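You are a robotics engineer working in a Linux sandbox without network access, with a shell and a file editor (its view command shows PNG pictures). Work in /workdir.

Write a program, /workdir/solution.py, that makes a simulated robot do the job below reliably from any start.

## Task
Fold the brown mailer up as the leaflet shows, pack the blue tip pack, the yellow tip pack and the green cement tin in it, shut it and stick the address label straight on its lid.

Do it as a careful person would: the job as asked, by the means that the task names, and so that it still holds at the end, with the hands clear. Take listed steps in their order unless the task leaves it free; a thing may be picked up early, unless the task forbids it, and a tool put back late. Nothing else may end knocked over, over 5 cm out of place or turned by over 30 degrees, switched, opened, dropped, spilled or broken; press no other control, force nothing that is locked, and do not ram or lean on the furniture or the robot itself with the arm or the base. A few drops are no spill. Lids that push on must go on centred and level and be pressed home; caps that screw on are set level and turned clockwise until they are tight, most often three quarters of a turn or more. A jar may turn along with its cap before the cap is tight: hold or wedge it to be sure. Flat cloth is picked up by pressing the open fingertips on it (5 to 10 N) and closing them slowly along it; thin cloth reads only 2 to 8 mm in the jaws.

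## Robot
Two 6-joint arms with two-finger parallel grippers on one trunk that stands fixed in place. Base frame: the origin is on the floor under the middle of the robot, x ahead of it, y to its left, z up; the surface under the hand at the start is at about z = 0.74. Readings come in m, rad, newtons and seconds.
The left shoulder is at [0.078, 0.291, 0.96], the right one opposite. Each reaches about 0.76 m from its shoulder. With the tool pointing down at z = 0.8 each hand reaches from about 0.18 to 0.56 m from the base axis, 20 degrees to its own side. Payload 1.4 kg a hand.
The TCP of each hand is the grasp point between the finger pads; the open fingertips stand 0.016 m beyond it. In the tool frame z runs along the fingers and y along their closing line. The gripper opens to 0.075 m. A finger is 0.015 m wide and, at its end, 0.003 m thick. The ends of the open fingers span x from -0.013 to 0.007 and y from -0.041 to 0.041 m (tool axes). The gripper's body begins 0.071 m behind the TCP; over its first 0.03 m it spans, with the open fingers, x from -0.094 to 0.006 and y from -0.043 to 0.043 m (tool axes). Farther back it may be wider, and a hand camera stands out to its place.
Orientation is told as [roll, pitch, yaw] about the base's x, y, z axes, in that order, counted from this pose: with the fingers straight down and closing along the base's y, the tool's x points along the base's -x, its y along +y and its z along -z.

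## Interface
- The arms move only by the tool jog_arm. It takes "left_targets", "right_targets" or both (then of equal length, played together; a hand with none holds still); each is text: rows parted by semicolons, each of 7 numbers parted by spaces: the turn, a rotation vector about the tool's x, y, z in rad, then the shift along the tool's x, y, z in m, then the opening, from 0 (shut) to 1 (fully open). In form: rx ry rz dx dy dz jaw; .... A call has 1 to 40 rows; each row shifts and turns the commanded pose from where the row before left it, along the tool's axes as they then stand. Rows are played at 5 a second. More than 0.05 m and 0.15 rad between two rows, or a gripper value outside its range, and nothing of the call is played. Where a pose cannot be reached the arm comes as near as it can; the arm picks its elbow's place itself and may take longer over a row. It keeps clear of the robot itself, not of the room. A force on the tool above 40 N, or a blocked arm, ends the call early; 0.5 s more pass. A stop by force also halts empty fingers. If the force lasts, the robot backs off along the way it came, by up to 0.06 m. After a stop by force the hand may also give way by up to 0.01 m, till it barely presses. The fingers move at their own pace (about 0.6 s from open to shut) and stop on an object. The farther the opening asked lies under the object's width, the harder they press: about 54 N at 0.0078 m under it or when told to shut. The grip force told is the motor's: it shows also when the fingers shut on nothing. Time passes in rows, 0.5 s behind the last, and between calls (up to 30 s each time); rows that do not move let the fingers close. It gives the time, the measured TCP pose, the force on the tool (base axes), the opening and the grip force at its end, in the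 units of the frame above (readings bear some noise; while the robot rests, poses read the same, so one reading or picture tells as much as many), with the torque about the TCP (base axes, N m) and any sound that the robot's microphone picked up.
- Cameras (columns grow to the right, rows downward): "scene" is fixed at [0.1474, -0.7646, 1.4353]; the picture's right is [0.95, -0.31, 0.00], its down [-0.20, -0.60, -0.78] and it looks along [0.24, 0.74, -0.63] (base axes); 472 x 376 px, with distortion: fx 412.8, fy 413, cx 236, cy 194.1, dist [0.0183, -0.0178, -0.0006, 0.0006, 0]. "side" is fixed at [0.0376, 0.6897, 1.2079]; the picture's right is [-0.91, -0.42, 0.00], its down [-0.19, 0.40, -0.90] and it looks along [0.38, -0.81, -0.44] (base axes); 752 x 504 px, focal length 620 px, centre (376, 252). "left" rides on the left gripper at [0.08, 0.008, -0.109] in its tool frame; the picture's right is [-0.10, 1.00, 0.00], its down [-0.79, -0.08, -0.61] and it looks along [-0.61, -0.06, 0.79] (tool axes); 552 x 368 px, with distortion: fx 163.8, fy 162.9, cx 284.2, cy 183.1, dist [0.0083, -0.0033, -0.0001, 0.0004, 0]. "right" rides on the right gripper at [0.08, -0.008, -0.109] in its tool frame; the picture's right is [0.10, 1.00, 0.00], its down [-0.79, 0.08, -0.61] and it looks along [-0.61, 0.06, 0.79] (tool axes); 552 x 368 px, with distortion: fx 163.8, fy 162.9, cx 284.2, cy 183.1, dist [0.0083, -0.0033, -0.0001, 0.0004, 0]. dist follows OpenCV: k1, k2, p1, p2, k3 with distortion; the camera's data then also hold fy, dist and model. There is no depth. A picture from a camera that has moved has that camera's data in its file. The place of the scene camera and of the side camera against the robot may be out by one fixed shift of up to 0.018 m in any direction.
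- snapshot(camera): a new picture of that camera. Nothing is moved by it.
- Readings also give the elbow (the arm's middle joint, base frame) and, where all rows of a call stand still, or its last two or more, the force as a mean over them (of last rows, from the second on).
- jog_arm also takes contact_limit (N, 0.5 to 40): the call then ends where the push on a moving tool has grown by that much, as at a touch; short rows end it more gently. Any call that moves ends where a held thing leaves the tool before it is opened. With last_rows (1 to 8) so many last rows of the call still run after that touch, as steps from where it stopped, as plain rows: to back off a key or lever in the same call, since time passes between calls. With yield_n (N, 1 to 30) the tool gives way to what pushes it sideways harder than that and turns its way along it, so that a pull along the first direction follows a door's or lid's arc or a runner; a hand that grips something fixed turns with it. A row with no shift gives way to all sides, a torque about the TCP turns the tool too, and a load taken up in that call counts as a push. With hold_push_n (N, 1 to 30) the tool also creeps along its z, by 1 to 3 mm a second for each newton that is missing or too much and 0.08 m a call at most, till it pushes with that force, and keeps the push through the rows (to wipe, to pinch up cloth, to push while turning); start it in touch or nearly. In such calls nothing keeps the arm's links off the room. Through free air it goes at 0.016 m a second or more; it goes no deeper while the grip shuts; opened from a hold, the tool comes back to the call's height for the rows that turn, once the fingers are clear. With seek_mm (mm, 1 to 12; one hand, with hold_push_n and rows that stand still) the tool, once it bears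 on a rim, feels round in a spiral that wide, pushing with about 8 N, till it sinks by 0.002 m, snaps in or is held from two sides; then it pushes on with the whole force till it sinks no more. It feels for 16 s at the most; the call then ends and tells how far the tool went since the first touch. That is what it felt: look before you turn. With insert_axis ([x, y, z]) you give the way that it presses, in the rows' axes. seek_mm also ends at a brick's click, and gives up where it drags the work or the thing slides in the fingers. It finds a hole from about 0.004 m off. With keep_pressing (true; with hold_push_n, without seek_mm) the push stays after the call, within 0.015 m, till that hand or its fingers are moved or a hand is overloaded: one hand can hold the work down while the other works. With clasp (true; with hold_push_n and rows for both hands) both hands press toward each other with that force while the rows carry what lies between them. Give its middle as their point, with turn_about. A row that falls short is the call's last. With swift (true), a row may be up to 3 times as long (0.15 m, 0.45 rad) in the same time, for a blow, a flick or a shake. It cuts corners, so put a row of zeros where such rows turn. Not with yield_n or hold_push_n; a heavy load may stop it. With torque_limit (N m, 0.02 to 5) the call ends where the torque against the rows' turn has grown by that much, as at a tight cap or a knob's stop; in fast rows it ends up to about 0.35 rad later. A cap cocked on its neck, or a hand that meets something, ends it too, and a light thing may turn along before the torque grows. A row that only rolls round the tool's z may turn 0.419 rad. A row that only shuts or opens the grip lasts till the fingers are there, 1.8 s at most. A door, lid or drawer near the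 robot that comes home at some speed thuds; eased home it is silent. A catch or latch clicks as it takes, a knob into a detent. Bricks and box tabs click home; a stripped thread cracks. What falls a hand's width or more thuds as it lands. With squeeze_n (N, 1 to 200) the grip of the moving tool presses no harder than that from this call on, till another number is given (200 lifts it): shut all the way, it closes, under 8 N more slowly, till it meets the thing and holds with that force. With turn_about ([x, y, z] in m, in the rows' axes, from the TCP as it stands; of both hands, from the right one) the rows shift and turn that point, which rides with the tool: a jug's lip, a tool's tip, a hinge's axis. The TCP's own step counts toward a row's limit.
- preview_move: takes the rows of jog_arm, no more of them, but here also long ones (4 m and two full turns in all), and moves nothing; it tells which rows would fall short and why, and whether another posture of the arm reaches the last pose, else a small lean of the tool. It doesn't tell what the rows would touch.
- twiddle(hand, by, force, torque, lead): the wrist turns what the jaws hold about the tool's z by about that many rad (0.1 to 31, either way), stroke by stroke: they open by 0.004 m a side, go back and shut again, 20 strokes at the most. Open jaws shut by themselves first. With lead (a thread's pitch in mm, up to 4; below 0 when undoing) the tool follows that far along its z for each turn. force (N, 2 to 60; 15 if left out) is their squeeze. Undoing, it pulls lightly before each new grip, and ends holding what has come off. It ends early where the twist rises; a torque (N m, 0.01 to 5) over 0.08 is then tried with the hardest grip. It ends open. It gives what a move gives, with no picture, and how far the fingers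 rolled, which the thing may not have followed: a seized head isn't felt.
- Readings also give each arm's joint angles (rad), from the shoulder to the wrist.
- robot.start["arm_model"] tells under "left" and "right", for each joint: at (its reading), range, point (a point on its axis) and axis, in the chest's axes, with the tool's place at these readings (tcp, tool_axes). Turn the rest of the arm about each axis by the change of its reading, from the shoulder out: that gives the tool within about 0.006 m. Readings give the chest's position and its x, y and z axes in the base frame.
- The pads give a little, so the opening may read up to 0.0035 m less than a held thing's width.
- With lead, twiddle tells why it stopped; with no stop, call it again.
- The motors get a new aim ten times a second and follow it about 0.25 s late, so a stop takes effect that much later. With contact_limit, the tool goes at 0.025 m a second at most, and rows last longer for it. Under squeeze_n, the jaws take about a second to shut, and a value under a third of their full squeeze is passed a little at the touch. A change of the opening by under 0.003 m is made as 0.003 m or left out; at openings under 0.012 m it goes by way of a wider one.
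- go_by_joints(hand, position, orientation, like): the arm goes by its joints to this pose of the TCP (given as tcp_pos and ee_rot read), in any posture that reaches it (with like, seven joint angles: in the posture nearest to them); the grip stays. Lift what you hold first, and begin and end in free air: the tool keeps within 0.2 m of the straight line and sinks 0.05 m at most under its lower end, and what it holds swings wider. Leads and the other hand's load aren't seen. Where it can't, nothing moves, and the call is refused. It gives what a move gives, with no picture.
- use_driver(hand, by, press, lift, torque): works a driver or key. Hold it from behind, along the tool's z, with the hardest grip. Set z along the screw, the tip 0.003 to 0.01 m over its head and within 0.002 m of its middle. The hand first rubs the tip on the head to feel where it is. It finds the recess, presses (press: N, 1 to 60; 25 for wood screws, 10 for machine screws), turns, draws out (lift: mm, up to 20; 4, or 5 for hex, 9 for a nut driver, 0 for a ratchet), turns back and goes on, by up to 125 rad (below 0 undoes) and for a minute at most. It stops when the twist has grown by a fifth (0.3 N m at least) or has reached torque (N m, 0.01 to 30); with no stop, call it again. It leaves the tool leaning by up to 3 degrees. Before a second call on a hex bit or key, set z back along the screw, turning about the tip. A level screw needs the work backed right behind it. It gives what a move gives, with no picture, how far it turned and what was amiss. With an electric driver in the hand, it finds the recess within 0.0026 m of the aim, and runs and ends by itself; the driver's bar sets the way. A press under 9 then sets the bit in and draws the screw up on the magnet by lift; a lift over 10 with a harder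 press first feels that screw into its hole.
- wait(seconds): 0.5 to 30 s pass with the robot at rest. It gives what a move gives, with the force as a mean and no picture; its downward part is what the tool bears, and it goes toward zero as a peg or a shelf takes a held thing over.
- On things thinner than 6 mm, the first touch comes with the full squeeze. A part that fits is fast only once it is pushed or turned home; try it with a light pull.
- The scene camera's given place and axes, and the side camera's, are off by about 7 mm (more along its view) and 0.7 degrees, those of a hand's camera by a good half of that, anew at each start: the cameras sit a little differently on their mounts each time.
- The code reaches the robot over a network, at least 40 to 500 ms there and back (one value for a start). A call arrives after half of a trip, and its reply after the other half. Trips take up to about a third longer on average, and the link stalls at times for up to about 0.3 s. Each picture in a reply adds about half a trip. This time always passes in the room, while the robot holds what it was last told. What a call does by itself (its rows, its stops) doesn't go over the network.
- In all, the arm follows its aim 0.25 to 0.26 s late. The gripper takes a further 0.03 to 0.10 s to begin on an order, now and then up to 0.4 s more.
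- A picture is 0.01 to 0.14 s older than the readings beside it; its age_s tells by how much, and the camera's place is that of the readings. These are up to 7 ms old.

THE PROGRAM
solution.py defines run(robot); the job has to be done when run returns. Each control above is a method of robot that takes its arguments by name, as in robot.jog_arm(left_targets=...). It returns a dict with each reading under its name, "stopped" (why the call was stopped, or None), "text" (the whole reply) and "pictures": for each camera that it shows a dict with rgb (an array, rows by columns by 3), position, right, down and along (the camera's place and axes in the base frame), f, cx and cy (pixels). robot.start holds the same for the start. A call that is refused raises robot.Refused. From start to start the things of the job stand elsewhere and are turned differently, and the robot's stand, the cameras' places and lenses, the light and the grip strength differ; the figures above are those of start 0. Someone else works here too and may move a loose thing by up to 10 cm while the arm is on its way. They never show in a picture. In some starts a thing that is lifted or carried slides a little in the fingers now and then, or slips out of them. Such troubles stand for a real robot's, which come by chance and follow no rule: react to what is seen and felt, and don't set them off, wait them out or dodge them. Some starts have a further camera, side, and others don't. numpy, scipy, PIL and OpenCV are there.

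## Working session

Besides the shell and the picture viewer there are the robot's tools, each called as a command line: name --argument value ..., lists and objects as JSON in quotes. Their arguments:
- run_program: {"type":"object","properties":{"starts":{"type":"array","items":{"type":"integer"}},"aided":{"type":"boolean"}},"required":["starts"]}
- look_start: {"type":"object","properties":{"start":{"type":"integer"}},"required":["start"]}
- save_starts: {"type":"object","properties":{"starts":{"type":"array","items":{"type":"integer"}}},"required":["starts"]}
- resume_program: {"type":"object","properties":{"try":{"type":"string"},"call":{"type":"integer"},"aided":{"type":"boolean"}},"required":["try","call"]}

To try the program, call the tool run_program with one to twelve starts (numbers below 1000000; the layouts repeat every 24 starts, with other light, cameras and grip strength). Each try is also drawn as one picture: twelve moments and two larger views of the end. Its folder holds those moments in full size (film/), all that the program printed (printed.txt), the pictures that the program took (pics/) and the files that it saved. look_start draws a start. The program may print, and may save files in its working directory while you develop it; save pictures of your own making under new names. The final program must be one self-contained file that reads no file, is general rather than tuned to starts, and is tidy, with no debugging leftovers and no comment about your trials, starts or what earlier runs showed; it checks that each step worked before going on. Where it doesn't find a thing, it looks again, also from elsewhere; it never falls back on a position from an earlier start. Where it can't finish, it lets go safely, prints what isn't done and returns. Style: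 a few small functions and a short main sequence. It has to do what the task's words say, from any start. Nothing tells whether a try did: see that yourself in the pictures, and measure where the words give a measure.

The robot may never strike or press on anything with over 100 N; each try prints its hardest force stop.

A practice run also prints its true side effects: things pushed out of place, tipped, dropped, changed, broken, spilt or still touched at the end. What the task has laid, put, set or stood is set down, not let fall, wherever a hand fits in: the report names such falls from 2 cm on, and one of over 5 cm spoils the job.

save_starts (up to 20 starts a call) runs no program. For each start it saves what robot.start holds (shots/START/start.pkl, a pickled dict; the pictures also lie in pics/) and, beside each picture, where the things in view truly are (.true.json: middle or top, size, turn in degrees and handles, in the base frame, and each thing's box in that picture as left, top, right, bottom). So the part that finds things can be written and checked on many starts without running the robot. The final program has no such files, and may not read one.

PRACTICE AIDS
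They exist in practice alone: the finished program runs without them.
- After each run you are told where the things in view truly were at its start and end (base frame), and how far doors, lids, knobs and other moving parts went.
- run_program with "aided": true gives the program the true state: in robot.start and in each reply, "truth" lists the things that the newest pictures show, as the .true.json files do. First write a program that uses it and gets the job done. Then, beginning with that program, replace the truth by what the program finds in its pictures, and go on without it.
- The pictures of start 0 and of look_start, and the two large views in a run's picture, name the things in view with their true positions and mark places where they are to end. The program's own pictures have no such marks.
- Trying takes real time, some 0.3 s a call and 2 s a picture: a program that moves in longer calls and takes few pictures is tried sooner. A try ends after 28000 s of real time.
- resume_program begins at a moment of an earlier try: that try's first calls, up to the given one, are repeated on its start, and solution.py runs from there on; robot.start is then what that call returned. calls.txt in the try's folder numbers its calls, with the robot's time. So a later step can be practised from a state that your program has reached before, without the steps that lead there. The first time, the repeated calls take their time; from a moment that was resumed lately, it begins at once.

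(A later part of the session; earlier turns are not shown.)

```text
truly, at the start (base frame, m): brown mailer middle [0.356, -0.052, 0.741], turned -72.0 degrees; blue tip pack middle [0.292, 0.292, 0.749], turned -166.0 degrees; brown mailer inside top [0.36, -0.051, 0.743], turned -72.0 degrees; yellow tip pack middle [0.448, 0.286, 0.749], turned 148.0 degrees; green cement tin middle [0.575, 0.233, 0.748], turned -49.0 degrees; address label middle [0.54, -0.306, 0.815], turned -99.0 degrees; brown mailer front wall middle [0.268, -0.08, 0.741], turned to -0.0 degrees (shut 90.0, open 0.0); brown mailer left inner wall middle [0.291, 0.152, 0.741], turned to 0.0 degrees (shut 90.0, open 0.0); brown mailer right front ear middle [0.305, -0.194, 0.741], turned to -0.0 degrees (shut 90.0, open 0.0); brown mailer left wall top middle [0.303, 0.115, 0.741], turned to 0.0 degrees (shut 90.0, open 0.0); brown mailer right outer wall middle [0.397, -0.18, 0.741], turned to -0.0 degrees (shut 90.0, open 0.0); brown mailer left outer wall middle [0.315, 0.077, 0.741], turned to -0.0 degrees (shut 90.0, open 0.0); brown mailer right wall top middle [0.409, -0.218, 0.741], turned to 0.0 degrees (shut 90.0, open 0.0); brown mailer left back ear middle [0.407, 0.091, 0.741], turned to 0.0 degrees (shut 90.0, open 0.0); brown mailer back wall middle [0.445, -0.023, 0.741], turned to -0.0 degrees (shut 90.0, open 0.0); brown mailer left front ear middle [0.232, 0.035, 0.741], turned to -0.0 degrees (shut 90.0, open 0.0)
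truly, at the end (base frame, m): address label middle [0.391, -0.031, 0.815], turned -88.0 degrees; brown mailer right wall top middle [0.396, -0.104, 0.814], turned to 91.7 degrees (shut 90.0, open 0.0); brown mailer left wall top middle [0.389, 0.087, 0.814], turned to 91.1 degrees (shut 90.0, open 0.0); brown mailer right front ear middle [0.365, -0.105, 0.777], turned to 89.5 degrees (shut 90.0, open 0.0); brown mailer right outer wall middle [0.396, -0.107, 0.778], turned to 89.6 degrees (shut 90.0, open 0.0); brown mailer right lid wing middle [0.398, -0.096, 0.785], turned to 89.2 degrees (shut 90.0, open 0.0); brown mailer right inner wall middle [0.396, -0.1, 0.778], turned to 87.7 degrees (shut 90.0, open 0.0); brown mailer left outer wall middle [0.389, 0.09, 0.778], turned to 89.6 degrees (shut 90.0, open 0.0); brown mailer left inner wall middle [0.389, 0.083, 0.778], turned to 88.4 degrees (shut 90.0, open 0.0); label feeder middle [0.565, -0.311, 0.777], turned -99.0 degrees; white dye bottle middle [0.335, -0.58, 0.782], turned -90.0 degrees; brown mailer lid middle [0.393, -0.009, 0.812], turned to 91.4 degrees (shut 90.0, open 0.0); brown mailer front wall middle [0.336, -0.011, 0.778], turned to 89.3 degrees (shut 90.0, open 0.0); brown mailer tuck flap middle [0.339, -0.011, 0.777], turned to 88.2 degrees (shut 90.0, open 0.0); dauber brush middle [0.445, -0.58, 0.778], turned 90.0 degrees; brown mailer back wall middle [0.448, -0.007, 0.778], turned to 91.0 degrees (shut 90.0, open 0.0)
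truly, parts that move: brown mailer front wall turns from 90 (shut) to 0 (open) degrees: -0 at the start, -0 to 138.9 on the way, 89.3 at the end; brown mailer left inner wall turns from 90 (shut) to 0 (open) degrees: 0 at the start, 0 to 139.4 on the way, 88.4 at the end; brown mailer right front ear turns from 90 (shut) to 0 (open) degrees: -0 at the start, -7.6 to 156.4 on the way, 89.5 at the end; brown mailer left wall top turns from 90 (shut) to 0 (open) degrees: 0 at the start, -1.3 to 94.9 on the way, 91.1 at the end; brown mailer right outer wall turns from 90 (shut) to 0 (open) degrees: -0 at the start, -0 to 90.5 on the way, 89.6 at the end; brown mailer left outer wall turns from 90 (shut) to 0 (open) degrees: -0 at the start, -0 to 90.4 on the way, 89.6 at the end; brown mailer right wall top turns from 90 (shut) to 0 (open) degrees: 0 at the start, -3.4 to 94.4 on the way, 91.7 at the end; brown mailer left back ear turns from 90 (shut) to 0 (open) degrees: 0 at the start, 0 to 172 on the way, 89.5 at the end

start 237: the program ran to its end; ended at 1104 s after 611 calls; force stops 0; side effects: none; picture: runs/177_start237/film.png
truly, at the start (base frame, m): brown mailer middle [0.287, 0.049, 0.741], turned -82.0 degrees; blue tip pack middle [0.416, 0.284, 0.749], turned 114.0 degrees; brown mailer inside top [0.29, 0.049, 0.743], turned -82.0 degrees; yellow tip pack middle [0.572, 0.223, 0.749], turned 4.0 degrees; green cement tin middle [0.549, 0.308, 0.748], turned -20.0 degrees; address label middle [0.267, -0.392, 0.815], turned -87.0 degrees; brown mailer right outer wall middle [0.305, -0.085, 0.741], turned to -0.0 degrees (shut 90.0, open 0.0); brown mailer right front ear middle [0.212, -0.083, 0.741], turned to -0.0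 degrees (shut 90.0, open 0.0); brown mailer right wall top middle [0.31, -0.124, 0.741], turned to 0.0 degrees (shut 90.0, open 0.0); brown mailer front wall middle [0.195, 0.036, 0.741], turned to -0.0 degrees (shut 90.0, open 0.0); brown mailer right back ear middle [0.393, -0.058, 0.741], turned to 0.0 degrees (shut 90.0, open 0.0); brown mailer back wall middle [0.379, 0.061, 0.741], turned to -0.0 degrees (shut 90.0, open 0.0); brown mailer right inner wall middle [0.315, -0.163, 0.741], turned to 0.0 degrees (shut 90.0, open 0.0); brown mailer left front ear middle [0.18, 0.156, 0.741], turned to -0.0 degrees (shut 90.0, open 0.0); brown mailer right lid wing middle [0.484, -0.04, 0.741], turned to 0.0 degrees (shut 90.0, open 0.0); brown mailer left outer wall middle [0.268, 0.183, 0.741], turned to -0.0 degrees (shut 90.0, open 0.0)
truly, at the end (base frame, m): address label middle [0.447, -0.007, 0.815], turned -46.0 degrees; label feeder middle [0.293, -0.39, 0.777], turned -87.0 degrees; brown mailer left wall top middle [0.366, 0.075, 0.814], turned to 91.3 degrees (shut 90.0, open 0.0); brown mailer left outer wall middle [0.364, 0.078, 0.778], turned to 89.6 degrees (shut 90.0, open 0.0); brown mailer left lid wing middle [0.373, 0.071, 0.785], turned to 89.2 degrees (shut 90.0, open 0.0); brown mailer left inner wall middle [0.369, 0.073, 0.778], turned to 88.1 degrees (shut 90.0, open 0.0); brown mailer left front ear middle [0.344, 0.053, 0.777], turned to 89.5 degrees (shut 90.0, open 0.0); brown mailer front wall middle [0.393, -0.032, 0.778], turned to 89.4 degrees (shut 90.0, open 0.0); brown mailer tuck flap middle [0.395, -0.03, 0.777], turned to 88.2 degrees (shut 90.0, open 0.0); white dye bottle middle [0.285, -0.58, 0.782], turned -90.0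 degrees; brown mailer right wall top middle [0.5, -0.06, 0.814], turned to 91.7 degrees (shut 90.0, open 0.0); brown mailer lid middle [0.433, 0.008, 0.812], turned to 91.5 degrees (shut 90.0, open 0.0); dauber brush middle [0.395, -0.58, 0.778], turned 90.0 degrees; brown mailer right lid wing middle [0.496, -0.053, 0.785], turned to 89.2 degrees (shut 90.0, open 0.0); brown mailer right outer wall middle [0.502, -0.062, 0.778], turned to 89.6 degrees (shut 90.0, open 0.0); brown mailer right inner wall middle [0.497, -0.057, 0.778], turned to 87.8 degrees (shut 90.0, open 0.0)
truly, parts that move: brown mailer right outer wall turns from 90 (shut) to 0 (open) degrees: -0 at the start, -0 to 90.5 on the way, 89.6 at the end; brown mailer right front ear turns from 90 (shut) to 0 (open) degrees: -0 at the start, -6 to 156.8 on the way, 89.5 at the end; brown mailer right wall top turns from 90 (shut) to 0 (open) degrees: 0 at the start, -2.2 to 94.8 on the way, 91.7 at the end; brown mailer front wall turns from 90 (shut) to 0 (open) degrees: -0 at the start, -0 to 137.8 on the way, 89.4 at the end; brown mailer right back ear turns from 90 (shut) to 0 (open) degrees: 0 at the start, 0 to 172 on the way, 89.5 at the end; brown mailer back wall turns from 90 (shut) to 0 (open) degrees: -0 at the start, -0 to 91.1 on the way, 90.9 at the end; brown mailer right inner wall turns from 90 (shut) to 0 (open) degrees: 0 at the start, 0 to 137.7 on the way, 87.8 at the end; brown mailer left front ear turns from 90 (shut) to 0 (open) degrees: -0 at the start, -5.1 to 157.5 on the way, 89.5 at the end

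start 238: the program ran to its end; ended at 1120 s after 600 calls; force stops 0; side effects: none; picture: runs/177_start238/film.png
truly, at the start (base frame, m): brown mailer middle [0.342, -0.038, 0.741], turned -108.0 degrees; blue tip pack middle [0.281, 0.234, 0.749], turned 132.0 degrees; brown mailer inside top [0.346, -0.039, 0.743], turned -108.0 degrees; yellow tip pack middle [0.461, 0.235, 0.749], turned 24.0 degrees; green cement tin middle [0.535, 0.132, 0.748], turned 70.0 degrees; address label middle [0.494, -0.339, 0.815], turned -86.0 degrees; brown mailer left inner wall middle [0.408, 0.166, 0.741], turned to 0.0 degrees (shut 90.0, open 0.0); brown mailer left wall top middle [0.396, 0.129, 0.741], turned to 0.0 degrees (shut 90.0, open 0.0); brown mailer right outer wall middle [0.3, -0.166, 0.741], turned to -0.0 degrees (shut 90.0, open 0.0); brown mailer left outer wall middle [0.383, 0.091, 0.741], turned to -0.0 degrees (shut 90.0, open 0.0); brown mailer left front ear middle [0.292, 0.105, 0.741], turned to -0.0 degrees (shut 90.0, open 0.0); brown mailer front wall middle [0.254, -0.009, 0.741], turned to -0.0 degrees (shut 90.0, open 0.0); brown mailer back wall middle [0.431, -0.066, 0.741], turned to -0.0 degrees (shut 90.0, open 0.0); brown mailer right front ear middle [0.218, -0.124, 0.741], turned to -0.0 degrees (shut 90.0, open 0.0); brown mailer right back ear middle [0.392, -0.18, 0.741], turned to 0.0 degrees (shut 90.0, open 0.0); brown mailer right wall top middle [0.288, -0.204, 0.741], turned to 0.0 degrees (shut 90.0, open 0.0)
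truly, at the end (base frame, m): address label middle [0.389, -0.03, 0.815], turned -88.0 degrees; brown mailer right wall top middle [0.396, -0.103, 0.814], turned to 90.7 degrees (shut 90.0, open 0.0); brown mailer left wall top middle [0.387, 0.088, 0.815], turned to 90.0 degrees (shut 90.0, open 0.0); brown mailer right front ear middle [0.364, -0.104, 0.777], turned to 89.5 degrees (shut 90.0, open 0.0); brown mailer right outer wall middle [0.396, -0.106, 0.778], turned to 89.6 degrees (shut 90.0, open 0.0); brown mailer right lid wing middle [0.397, -0.095, 0.785], turned to 89.2 degrees (shut 90.0, open 0.0); brown mailer right inner wall middle [0.396, -0.099, 0.778], turned to 88.8 degrees (shut 90.0, open 0.0); brown mailer left outer wall middle [0.387, 0.091, 0.778], turned to 89.6 degrees (shut 90.0, open 0.0); brown mailer left lid wing middle [0.39, 0.08, 0.785], turned to 89.4 degrees (shut 90.0, open 0.0); brown mailer left inner wall middle [0.388, 0.084, 0.779], turned to 89.5 degrees (shut 90.0, open 0.0); label feeder middle [0.52, -0.337, 0.777], turned -86.0 degrees; brown mailer lid middle [0.392, -0.007, 0.812], turned to 91.4 degrees (shut 90.0, open 0.0); brown mailer front wall middle [0.335, -0.01, 0.778], turned to 89.4 degrees (shut 90.0, open 0.0); brown mailer tuck flap middle [0.338, -0.01, 0.777], turned to 88.2 degrees (shut 90.0, open 0.0); white dye bottle middle [0.285, -0.63, 0.782], turned -90.0 degrees; brown mailer back wall middle [0.447, -0.005, 0.778], turned to 91.0 degrees (shut 90.0, open 0.0)
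truly, parts that move: brown mailer left inner wall turns from 90 (shut) to 0 (open) degrees: 0 at the start, 0 to 136.8 on the way, 89.5 at the end; brown mailer left wall top turns from 90 (shut) to 0 (open) degrees: 0 at the start, -1.1 to 94.8 on the way, 90 at the end; brown mailer right outer wall turns from 90 (shut) to 0 (open) degrees: -0 at the start, -0 to 90.5 on the way, 89.6 at the end; brown mailer left outer wall turns from 90 (shut) to 0 (open) degrees: -0 at the start, -0 to 90.5 on the way, 89.6 at the end; brown mailer left front ear turns from 90 (shut) to 0 (open) degrees: -0 at the start, -7.1 to 156.1 on the way, 89.5 at the end; brown mailer front wall turns from 90 (shut) to 0 (open) degrees: -0 at the start, -0 to 138.9 on the way, 89.4 at the end; brown mailer back wall turns from 90 (shut) to 0 (open) degrees: -0 at the start, -0.1 to 91.1 on the way, 91 at the end; brown mailer right front ear turns from 90 (shut) to 0 (open) degrees: -0 at the start, -8.4 to 156.1 on the way, 89.5 at the end

start 239: the program ran to its end; ended at 1108 s after 596 calls; force stops 0; side effects: none; picture: runs/177_start239/film.png
truly, at the start (base frame, m): brown mailer middle [0.439, -0.051, 0.741], turned -81.0 degrees; blue tip pack middle [0.416, 0.289, 0.749], turned 107.0 degrees; brown mailer inside top [0.443, -0.05, 0.743], turned -81.0 degrees; yellow tip pack middle [0.522, 0.287, 0.749], turned -9.0 degrees; green cement tin middle [0.562, 0.188, 0.748], turned 162.0 degrees; address label middle [0.572, -0.348, 0.815], turned -58.0 degrees; white dye bottle middle [0.385, -0.58, 0.782], turned -90.0 degrees; dauber brush middle [0.495, -0.58, 0.778], turned 90.0 degrees; brown polish tin middle [0.385, -0.67, 0.757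], turned 90.0 degrees; brown mailer right inner wall middle [0.473, -0.262, 0.741], turned to 0.0 degrees (shut 90.0, open 0.0); brown mailer right front ear middle [0.368, -0.184, 0.741], turned to -0.0 degrees (shut 90.0, open 0.0); brown mailer right wall top middle [0.467, -0.224, 0.741], turned to 0.0 degrees (shut 90.0, open 0.0); label feeder middle [0.594, -0.334, 0.777], turned -58.0 degrees; black polish lid middle [0.495, -0.67, 0.747], turned 90.0 degrees; brown mailer right outer wall middle [0.461, -0.184, 0.741], turned to -0.0 degrees (shut 90.0, open 0.0); black polish tin middle [0.385, -0.76, 0.757], turned 90.0 degrees
truly, at the end (base frame, m): address label middle [0.444, -0.017, 0.815], turned -50.0 degrees; brown mailer left wall top middle [0.373, 0.074, 0.815], turned to 87.4 degrees (shut 90.0, open 0.0); brown mailer left outer wall middle [0.371, 0.076, 0.778], turned to 89.6 degrees (shut 90.0, open 0.0); brown mailer left lid wing middle [0.379, 0.069, 0.785], turned to 89.2 degrees (shut 90.0, open 0.0); brown mailer left inner wall middle [0.375, 0.071, 0.779], turned to 92.0 degrees (shut 90.0, open 0.0); brown mailer left front ear middle [0.348, 0.054, 0.777], turned to 89.5 degrees (shut 90.0, open 0.0); brown mailer right wall top middle [0.493, -0.074, 0.814], turned to 91.9 degrees (shut 90.0, open 0.0); brown mailer front wall middle [0.389, -0.036, 0.778], turned to 89.4 degrees (shut 90.0, open 0.0); brown mailer tuck flap middle [0.391, -0.034, 0.777], turned to 88.2 degrees (shut 90.0, open 0.0); white dye bottle middle [0.385, -0.58, 0.782], turned -90.0 degrees; brown mailer right outer wall middle [0.495, -0.077, 0.778], turned to 89.6 degrees (shut 90.0, open 0.0); brown mailer right inner wall middle [0.49, -0.071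, 0.778], turned to 87.5 degrees (shut 90.0, open 0.0); label feeder middle [0.594, -0.334, 0.777], turned -58.0 degrees; brown mailer lid middle [0.433, 0.0, 0.812], turned to 91.4 degrees (shut 90.0, open 0.0); brown mailer back wall middle [0.476, 0.035, 0.778], turned to 91.0 degrees (shut 90.0, open 0.0); dauber brush middle [0.495, -0.58, 0.778], turned 90.0 degrees
truly, parts that move: brown mailer right inner wall turns from 90 (shut) to 0 (open) degrees: 0 at the start, 0 to 138.8 on the way, 87.5 at the end; brown mailer right front ear turns from 90 (shut) to 0 (open) degrees: -0 at the start, -5.2 to 156.6 on the way, 89.5 at the end; brown mailer right wall top turns from 90 (shut) to 0 (open) degrees: 0 at the start, -3.4 to 95 on the way, 91.9 at the end; brown mailer right outer wall turns from 90 (shut) to 0 (open) degrees: -0 at the start, -0 to 90.5 on the way, 89.6 at the end; brown mailer front wall turns from 90 (shut) to 0 (open) degrees: -0 at the start, -0 to 137.4 on the way, 89.4 at the end; brown mailer right back ear turns from 90 (shut) to 0 (open) degrees: 0 at the start, 0 to 172 on the way, 89.5 at the end; brown mailer back wall turns from 90 (shut) to 0 (open) degrees: -0 at the start, -0 to 91.1 on the way, 91 at the end; brown mailer left wall top turns from 90 (shut) to 0 (open) degrees: 0 at the start, -1.6 to 88.7 on the way, 87.4 at the end
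```

```bash
cd /workdir; cmp solution.py bak/177/final_solution.py && cmp solution.py runs/177_start228/solution.py && echo same; python3 tools/endpics.py 177
```

```text
same
```

View /workdir/v/ends.png

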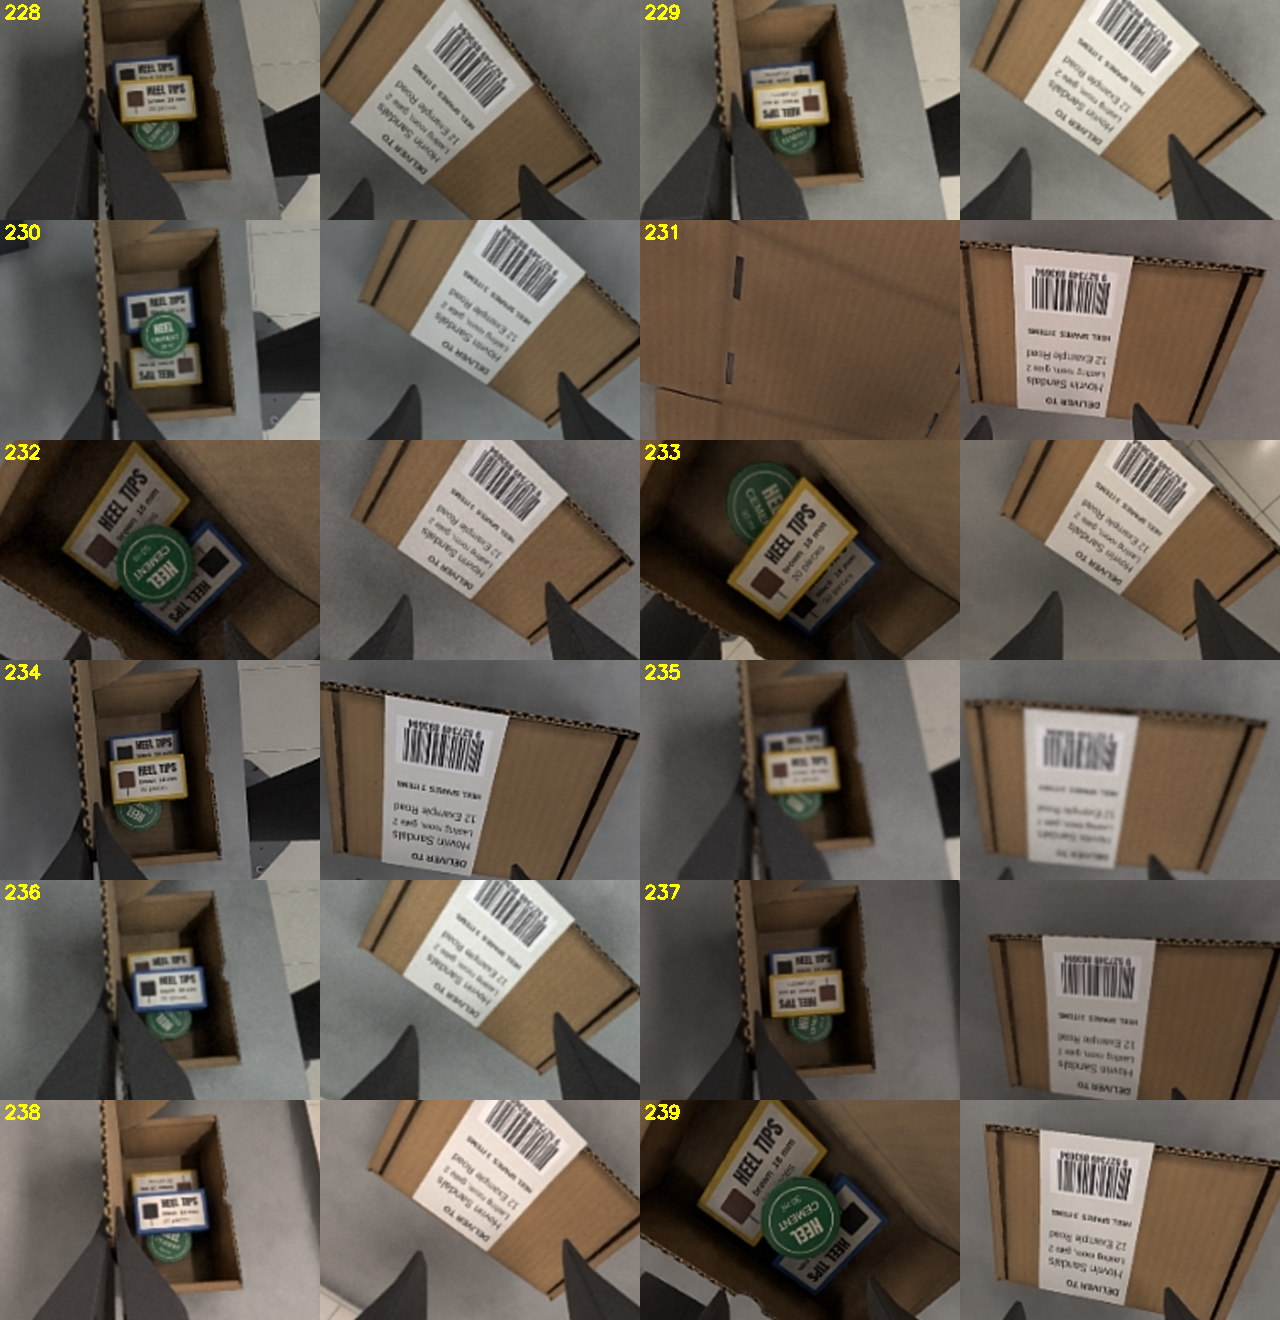

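```bash
cd /workdir; cmp solution.py bak/177/final_solution.py && echo same; ls runs/177_start231/pics/*.png | wc -l; ls runs/177_start231/pics/*_left.png | tail -40; ls runs/177_start231/film; cat runs/177_start231/printed.txt | tail -30; cat tools/mont.py
```

```text
same
271
runs/177_start231/pics/516_left.png
runs/177_start231/pics/519_left.png
runs/177_start231/pics/523_left.png
runs/177_start231/pics/526_left.png
runs/177_start231/pics/530_left.png
runs/177_start231/pics/533_left.png
runs/177_start231/pics/545_left.png
runs/177_start231/pics/550_left.png
runs/177_start231/pics/552_left.png
runs/177_start231/pics/556_left.png
runs/177_start231/pics/557_left.png
runs/177_start231/pics/558_left.png
runs/177_start231/pics/562_left.png
runs/177_start231/pics/567_left.png
runs/177_start231/pics/569_left.png
runs/177_start231/pics/573_left.png
runs/177_start231/pics/574_left.png
runs/177_start231/pics/575_left.png
runs/177_start231/pics/578_left.png
runs/177_start231/pics/593_left.png
runs/177_start231/pics/603_left.png
runs/177_start231/pics/614_left.png
runs/177_start231/pics/618_left.png
runs/177_start231/pics/622_left.png
runs/177_start231/pics/635_left.png
runs/177_start231/pics/643_left.png
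runs/177_start231/pics/652_left.png
runs/177_start231/pics/657_left.png
runs/177_start231/pics/666_left.png
runs/177_start231/pics/682_left.png
runs/177_start231/pics/688_left.png
runs/177_start231/pics/692_left.png
runs/177_start231/pics/693_left.png
runs/177_start231/pics/706_left.png
runs/177_start231/pics/707_left.png
runs/177_start231/pics/714_left.png
runs/177_start231/pics/718_left.png
runs/177_start231/pics/721_left.png
runs/177_start231/pics/725_left.png
runs/177_start231/pics/728_left.png
00_0s.png
01_109s.png
02_287s.png
03_459s.png
04_663s.png
05_758s.png
06_806s.png
07_925s.png
08_1020s.png
09_1046s.png
10_1107s.png
11_1118s.png
import sys
from PIL import Image, ImageDraw
# usage: mont.py out cols scale file[:l,t,r,b] ...
out,cols,sc=sys.argv[1],int(sys.argv[2]),float(sys.argv[3]); ims=[]
for f in sys.argv[4:]:
    n,*c=f.split(':'); im=Image.open(n).convert('RGB')
    if c: im=im.crop([int(x) for x in c[0].split(',')])
    k=sc if sc<20 else sc/im.size[0]
    im=im.resize((int(im.size[0]*k),int(im.size[1]*k)),Image.LANCZOS); ImageDraw.Draw(im).text((3,3),n.split('/')[-1],fill='red'); ims.append(im)
w=max(i.size[0] for i in ims); h=max(i.size[1] for i in ims)
W=Image.new('RGB',(w*cols,h*((len(ims)+cols-1)//cols)))
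for k,i in enumerate(ims): W.paste(i,((k%cols)*w,(k//cols)*h))
W.save(out)
```

```bash
cd /workdir; P=runs/177_start231/pics; python3 tools/mont.py v/m.png 3 1 $P/550_left.png $P/557_left.png $P/562_left.png $P/569_left.png $P/575_left.png $P/578_left.png $P/593_left.png $P/603_left.png $P/614_left.png
```

```text
(no output)
```

View /workdir/v/m.png

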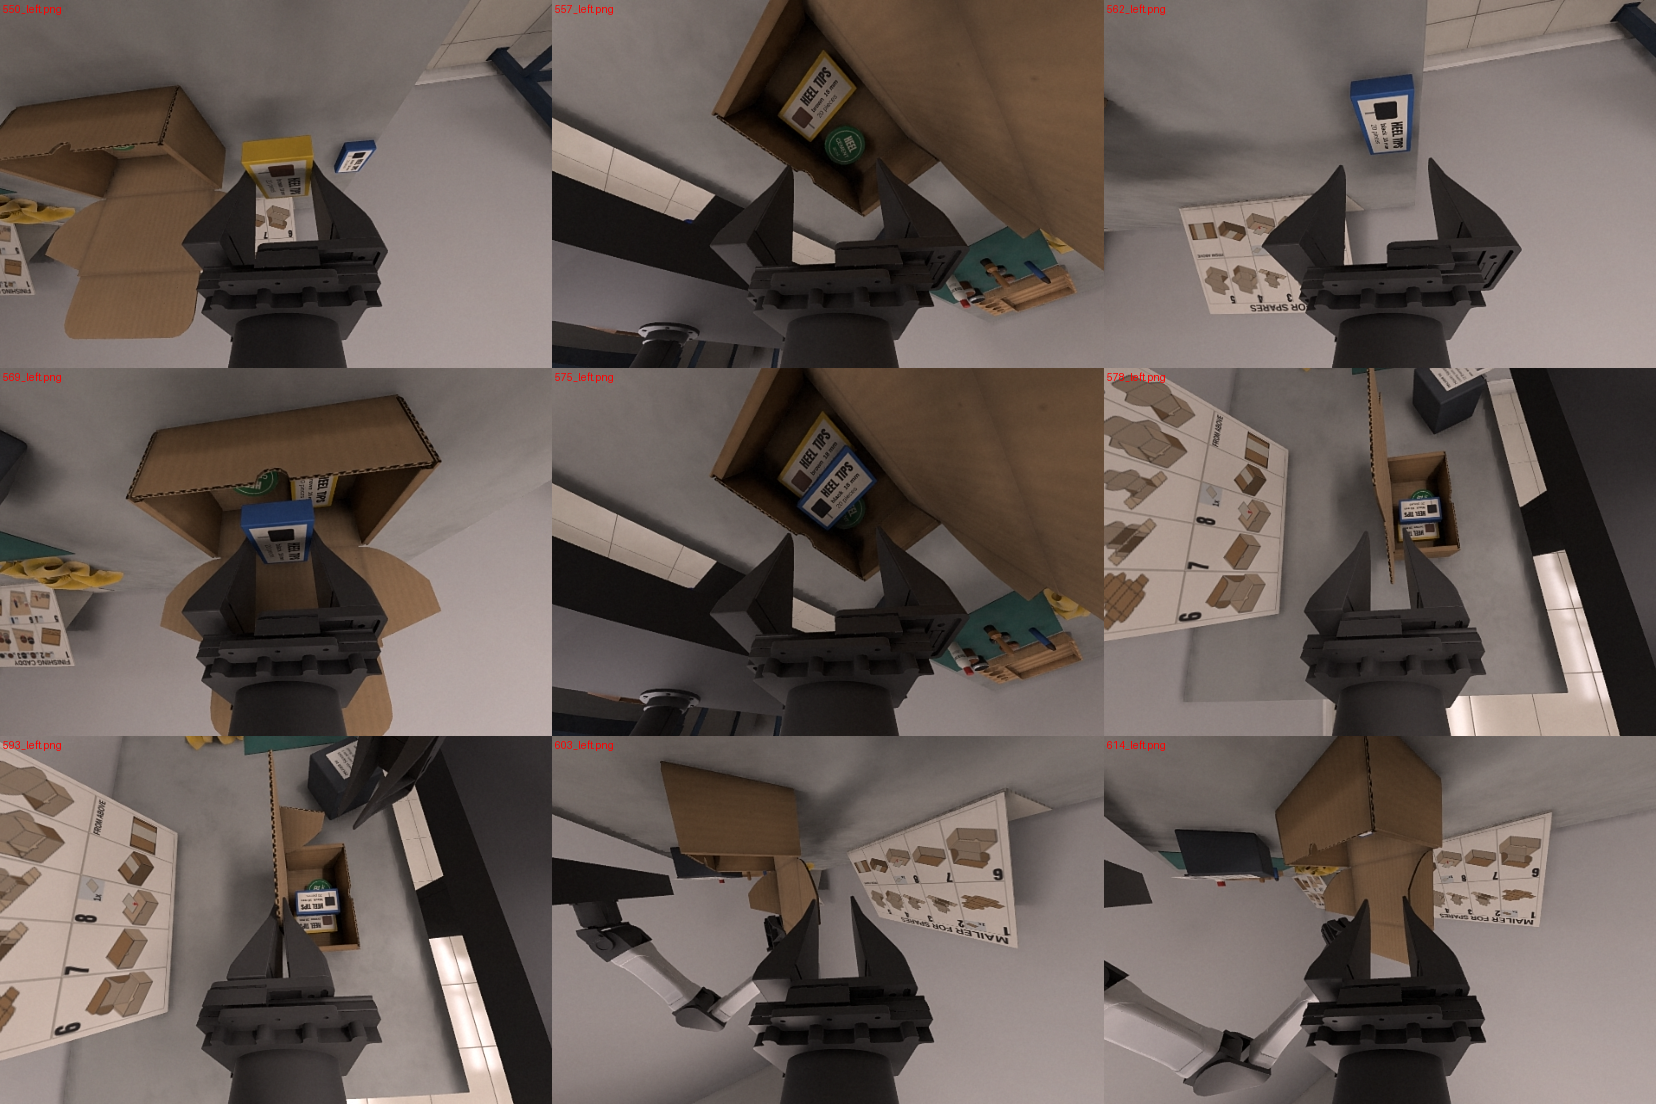

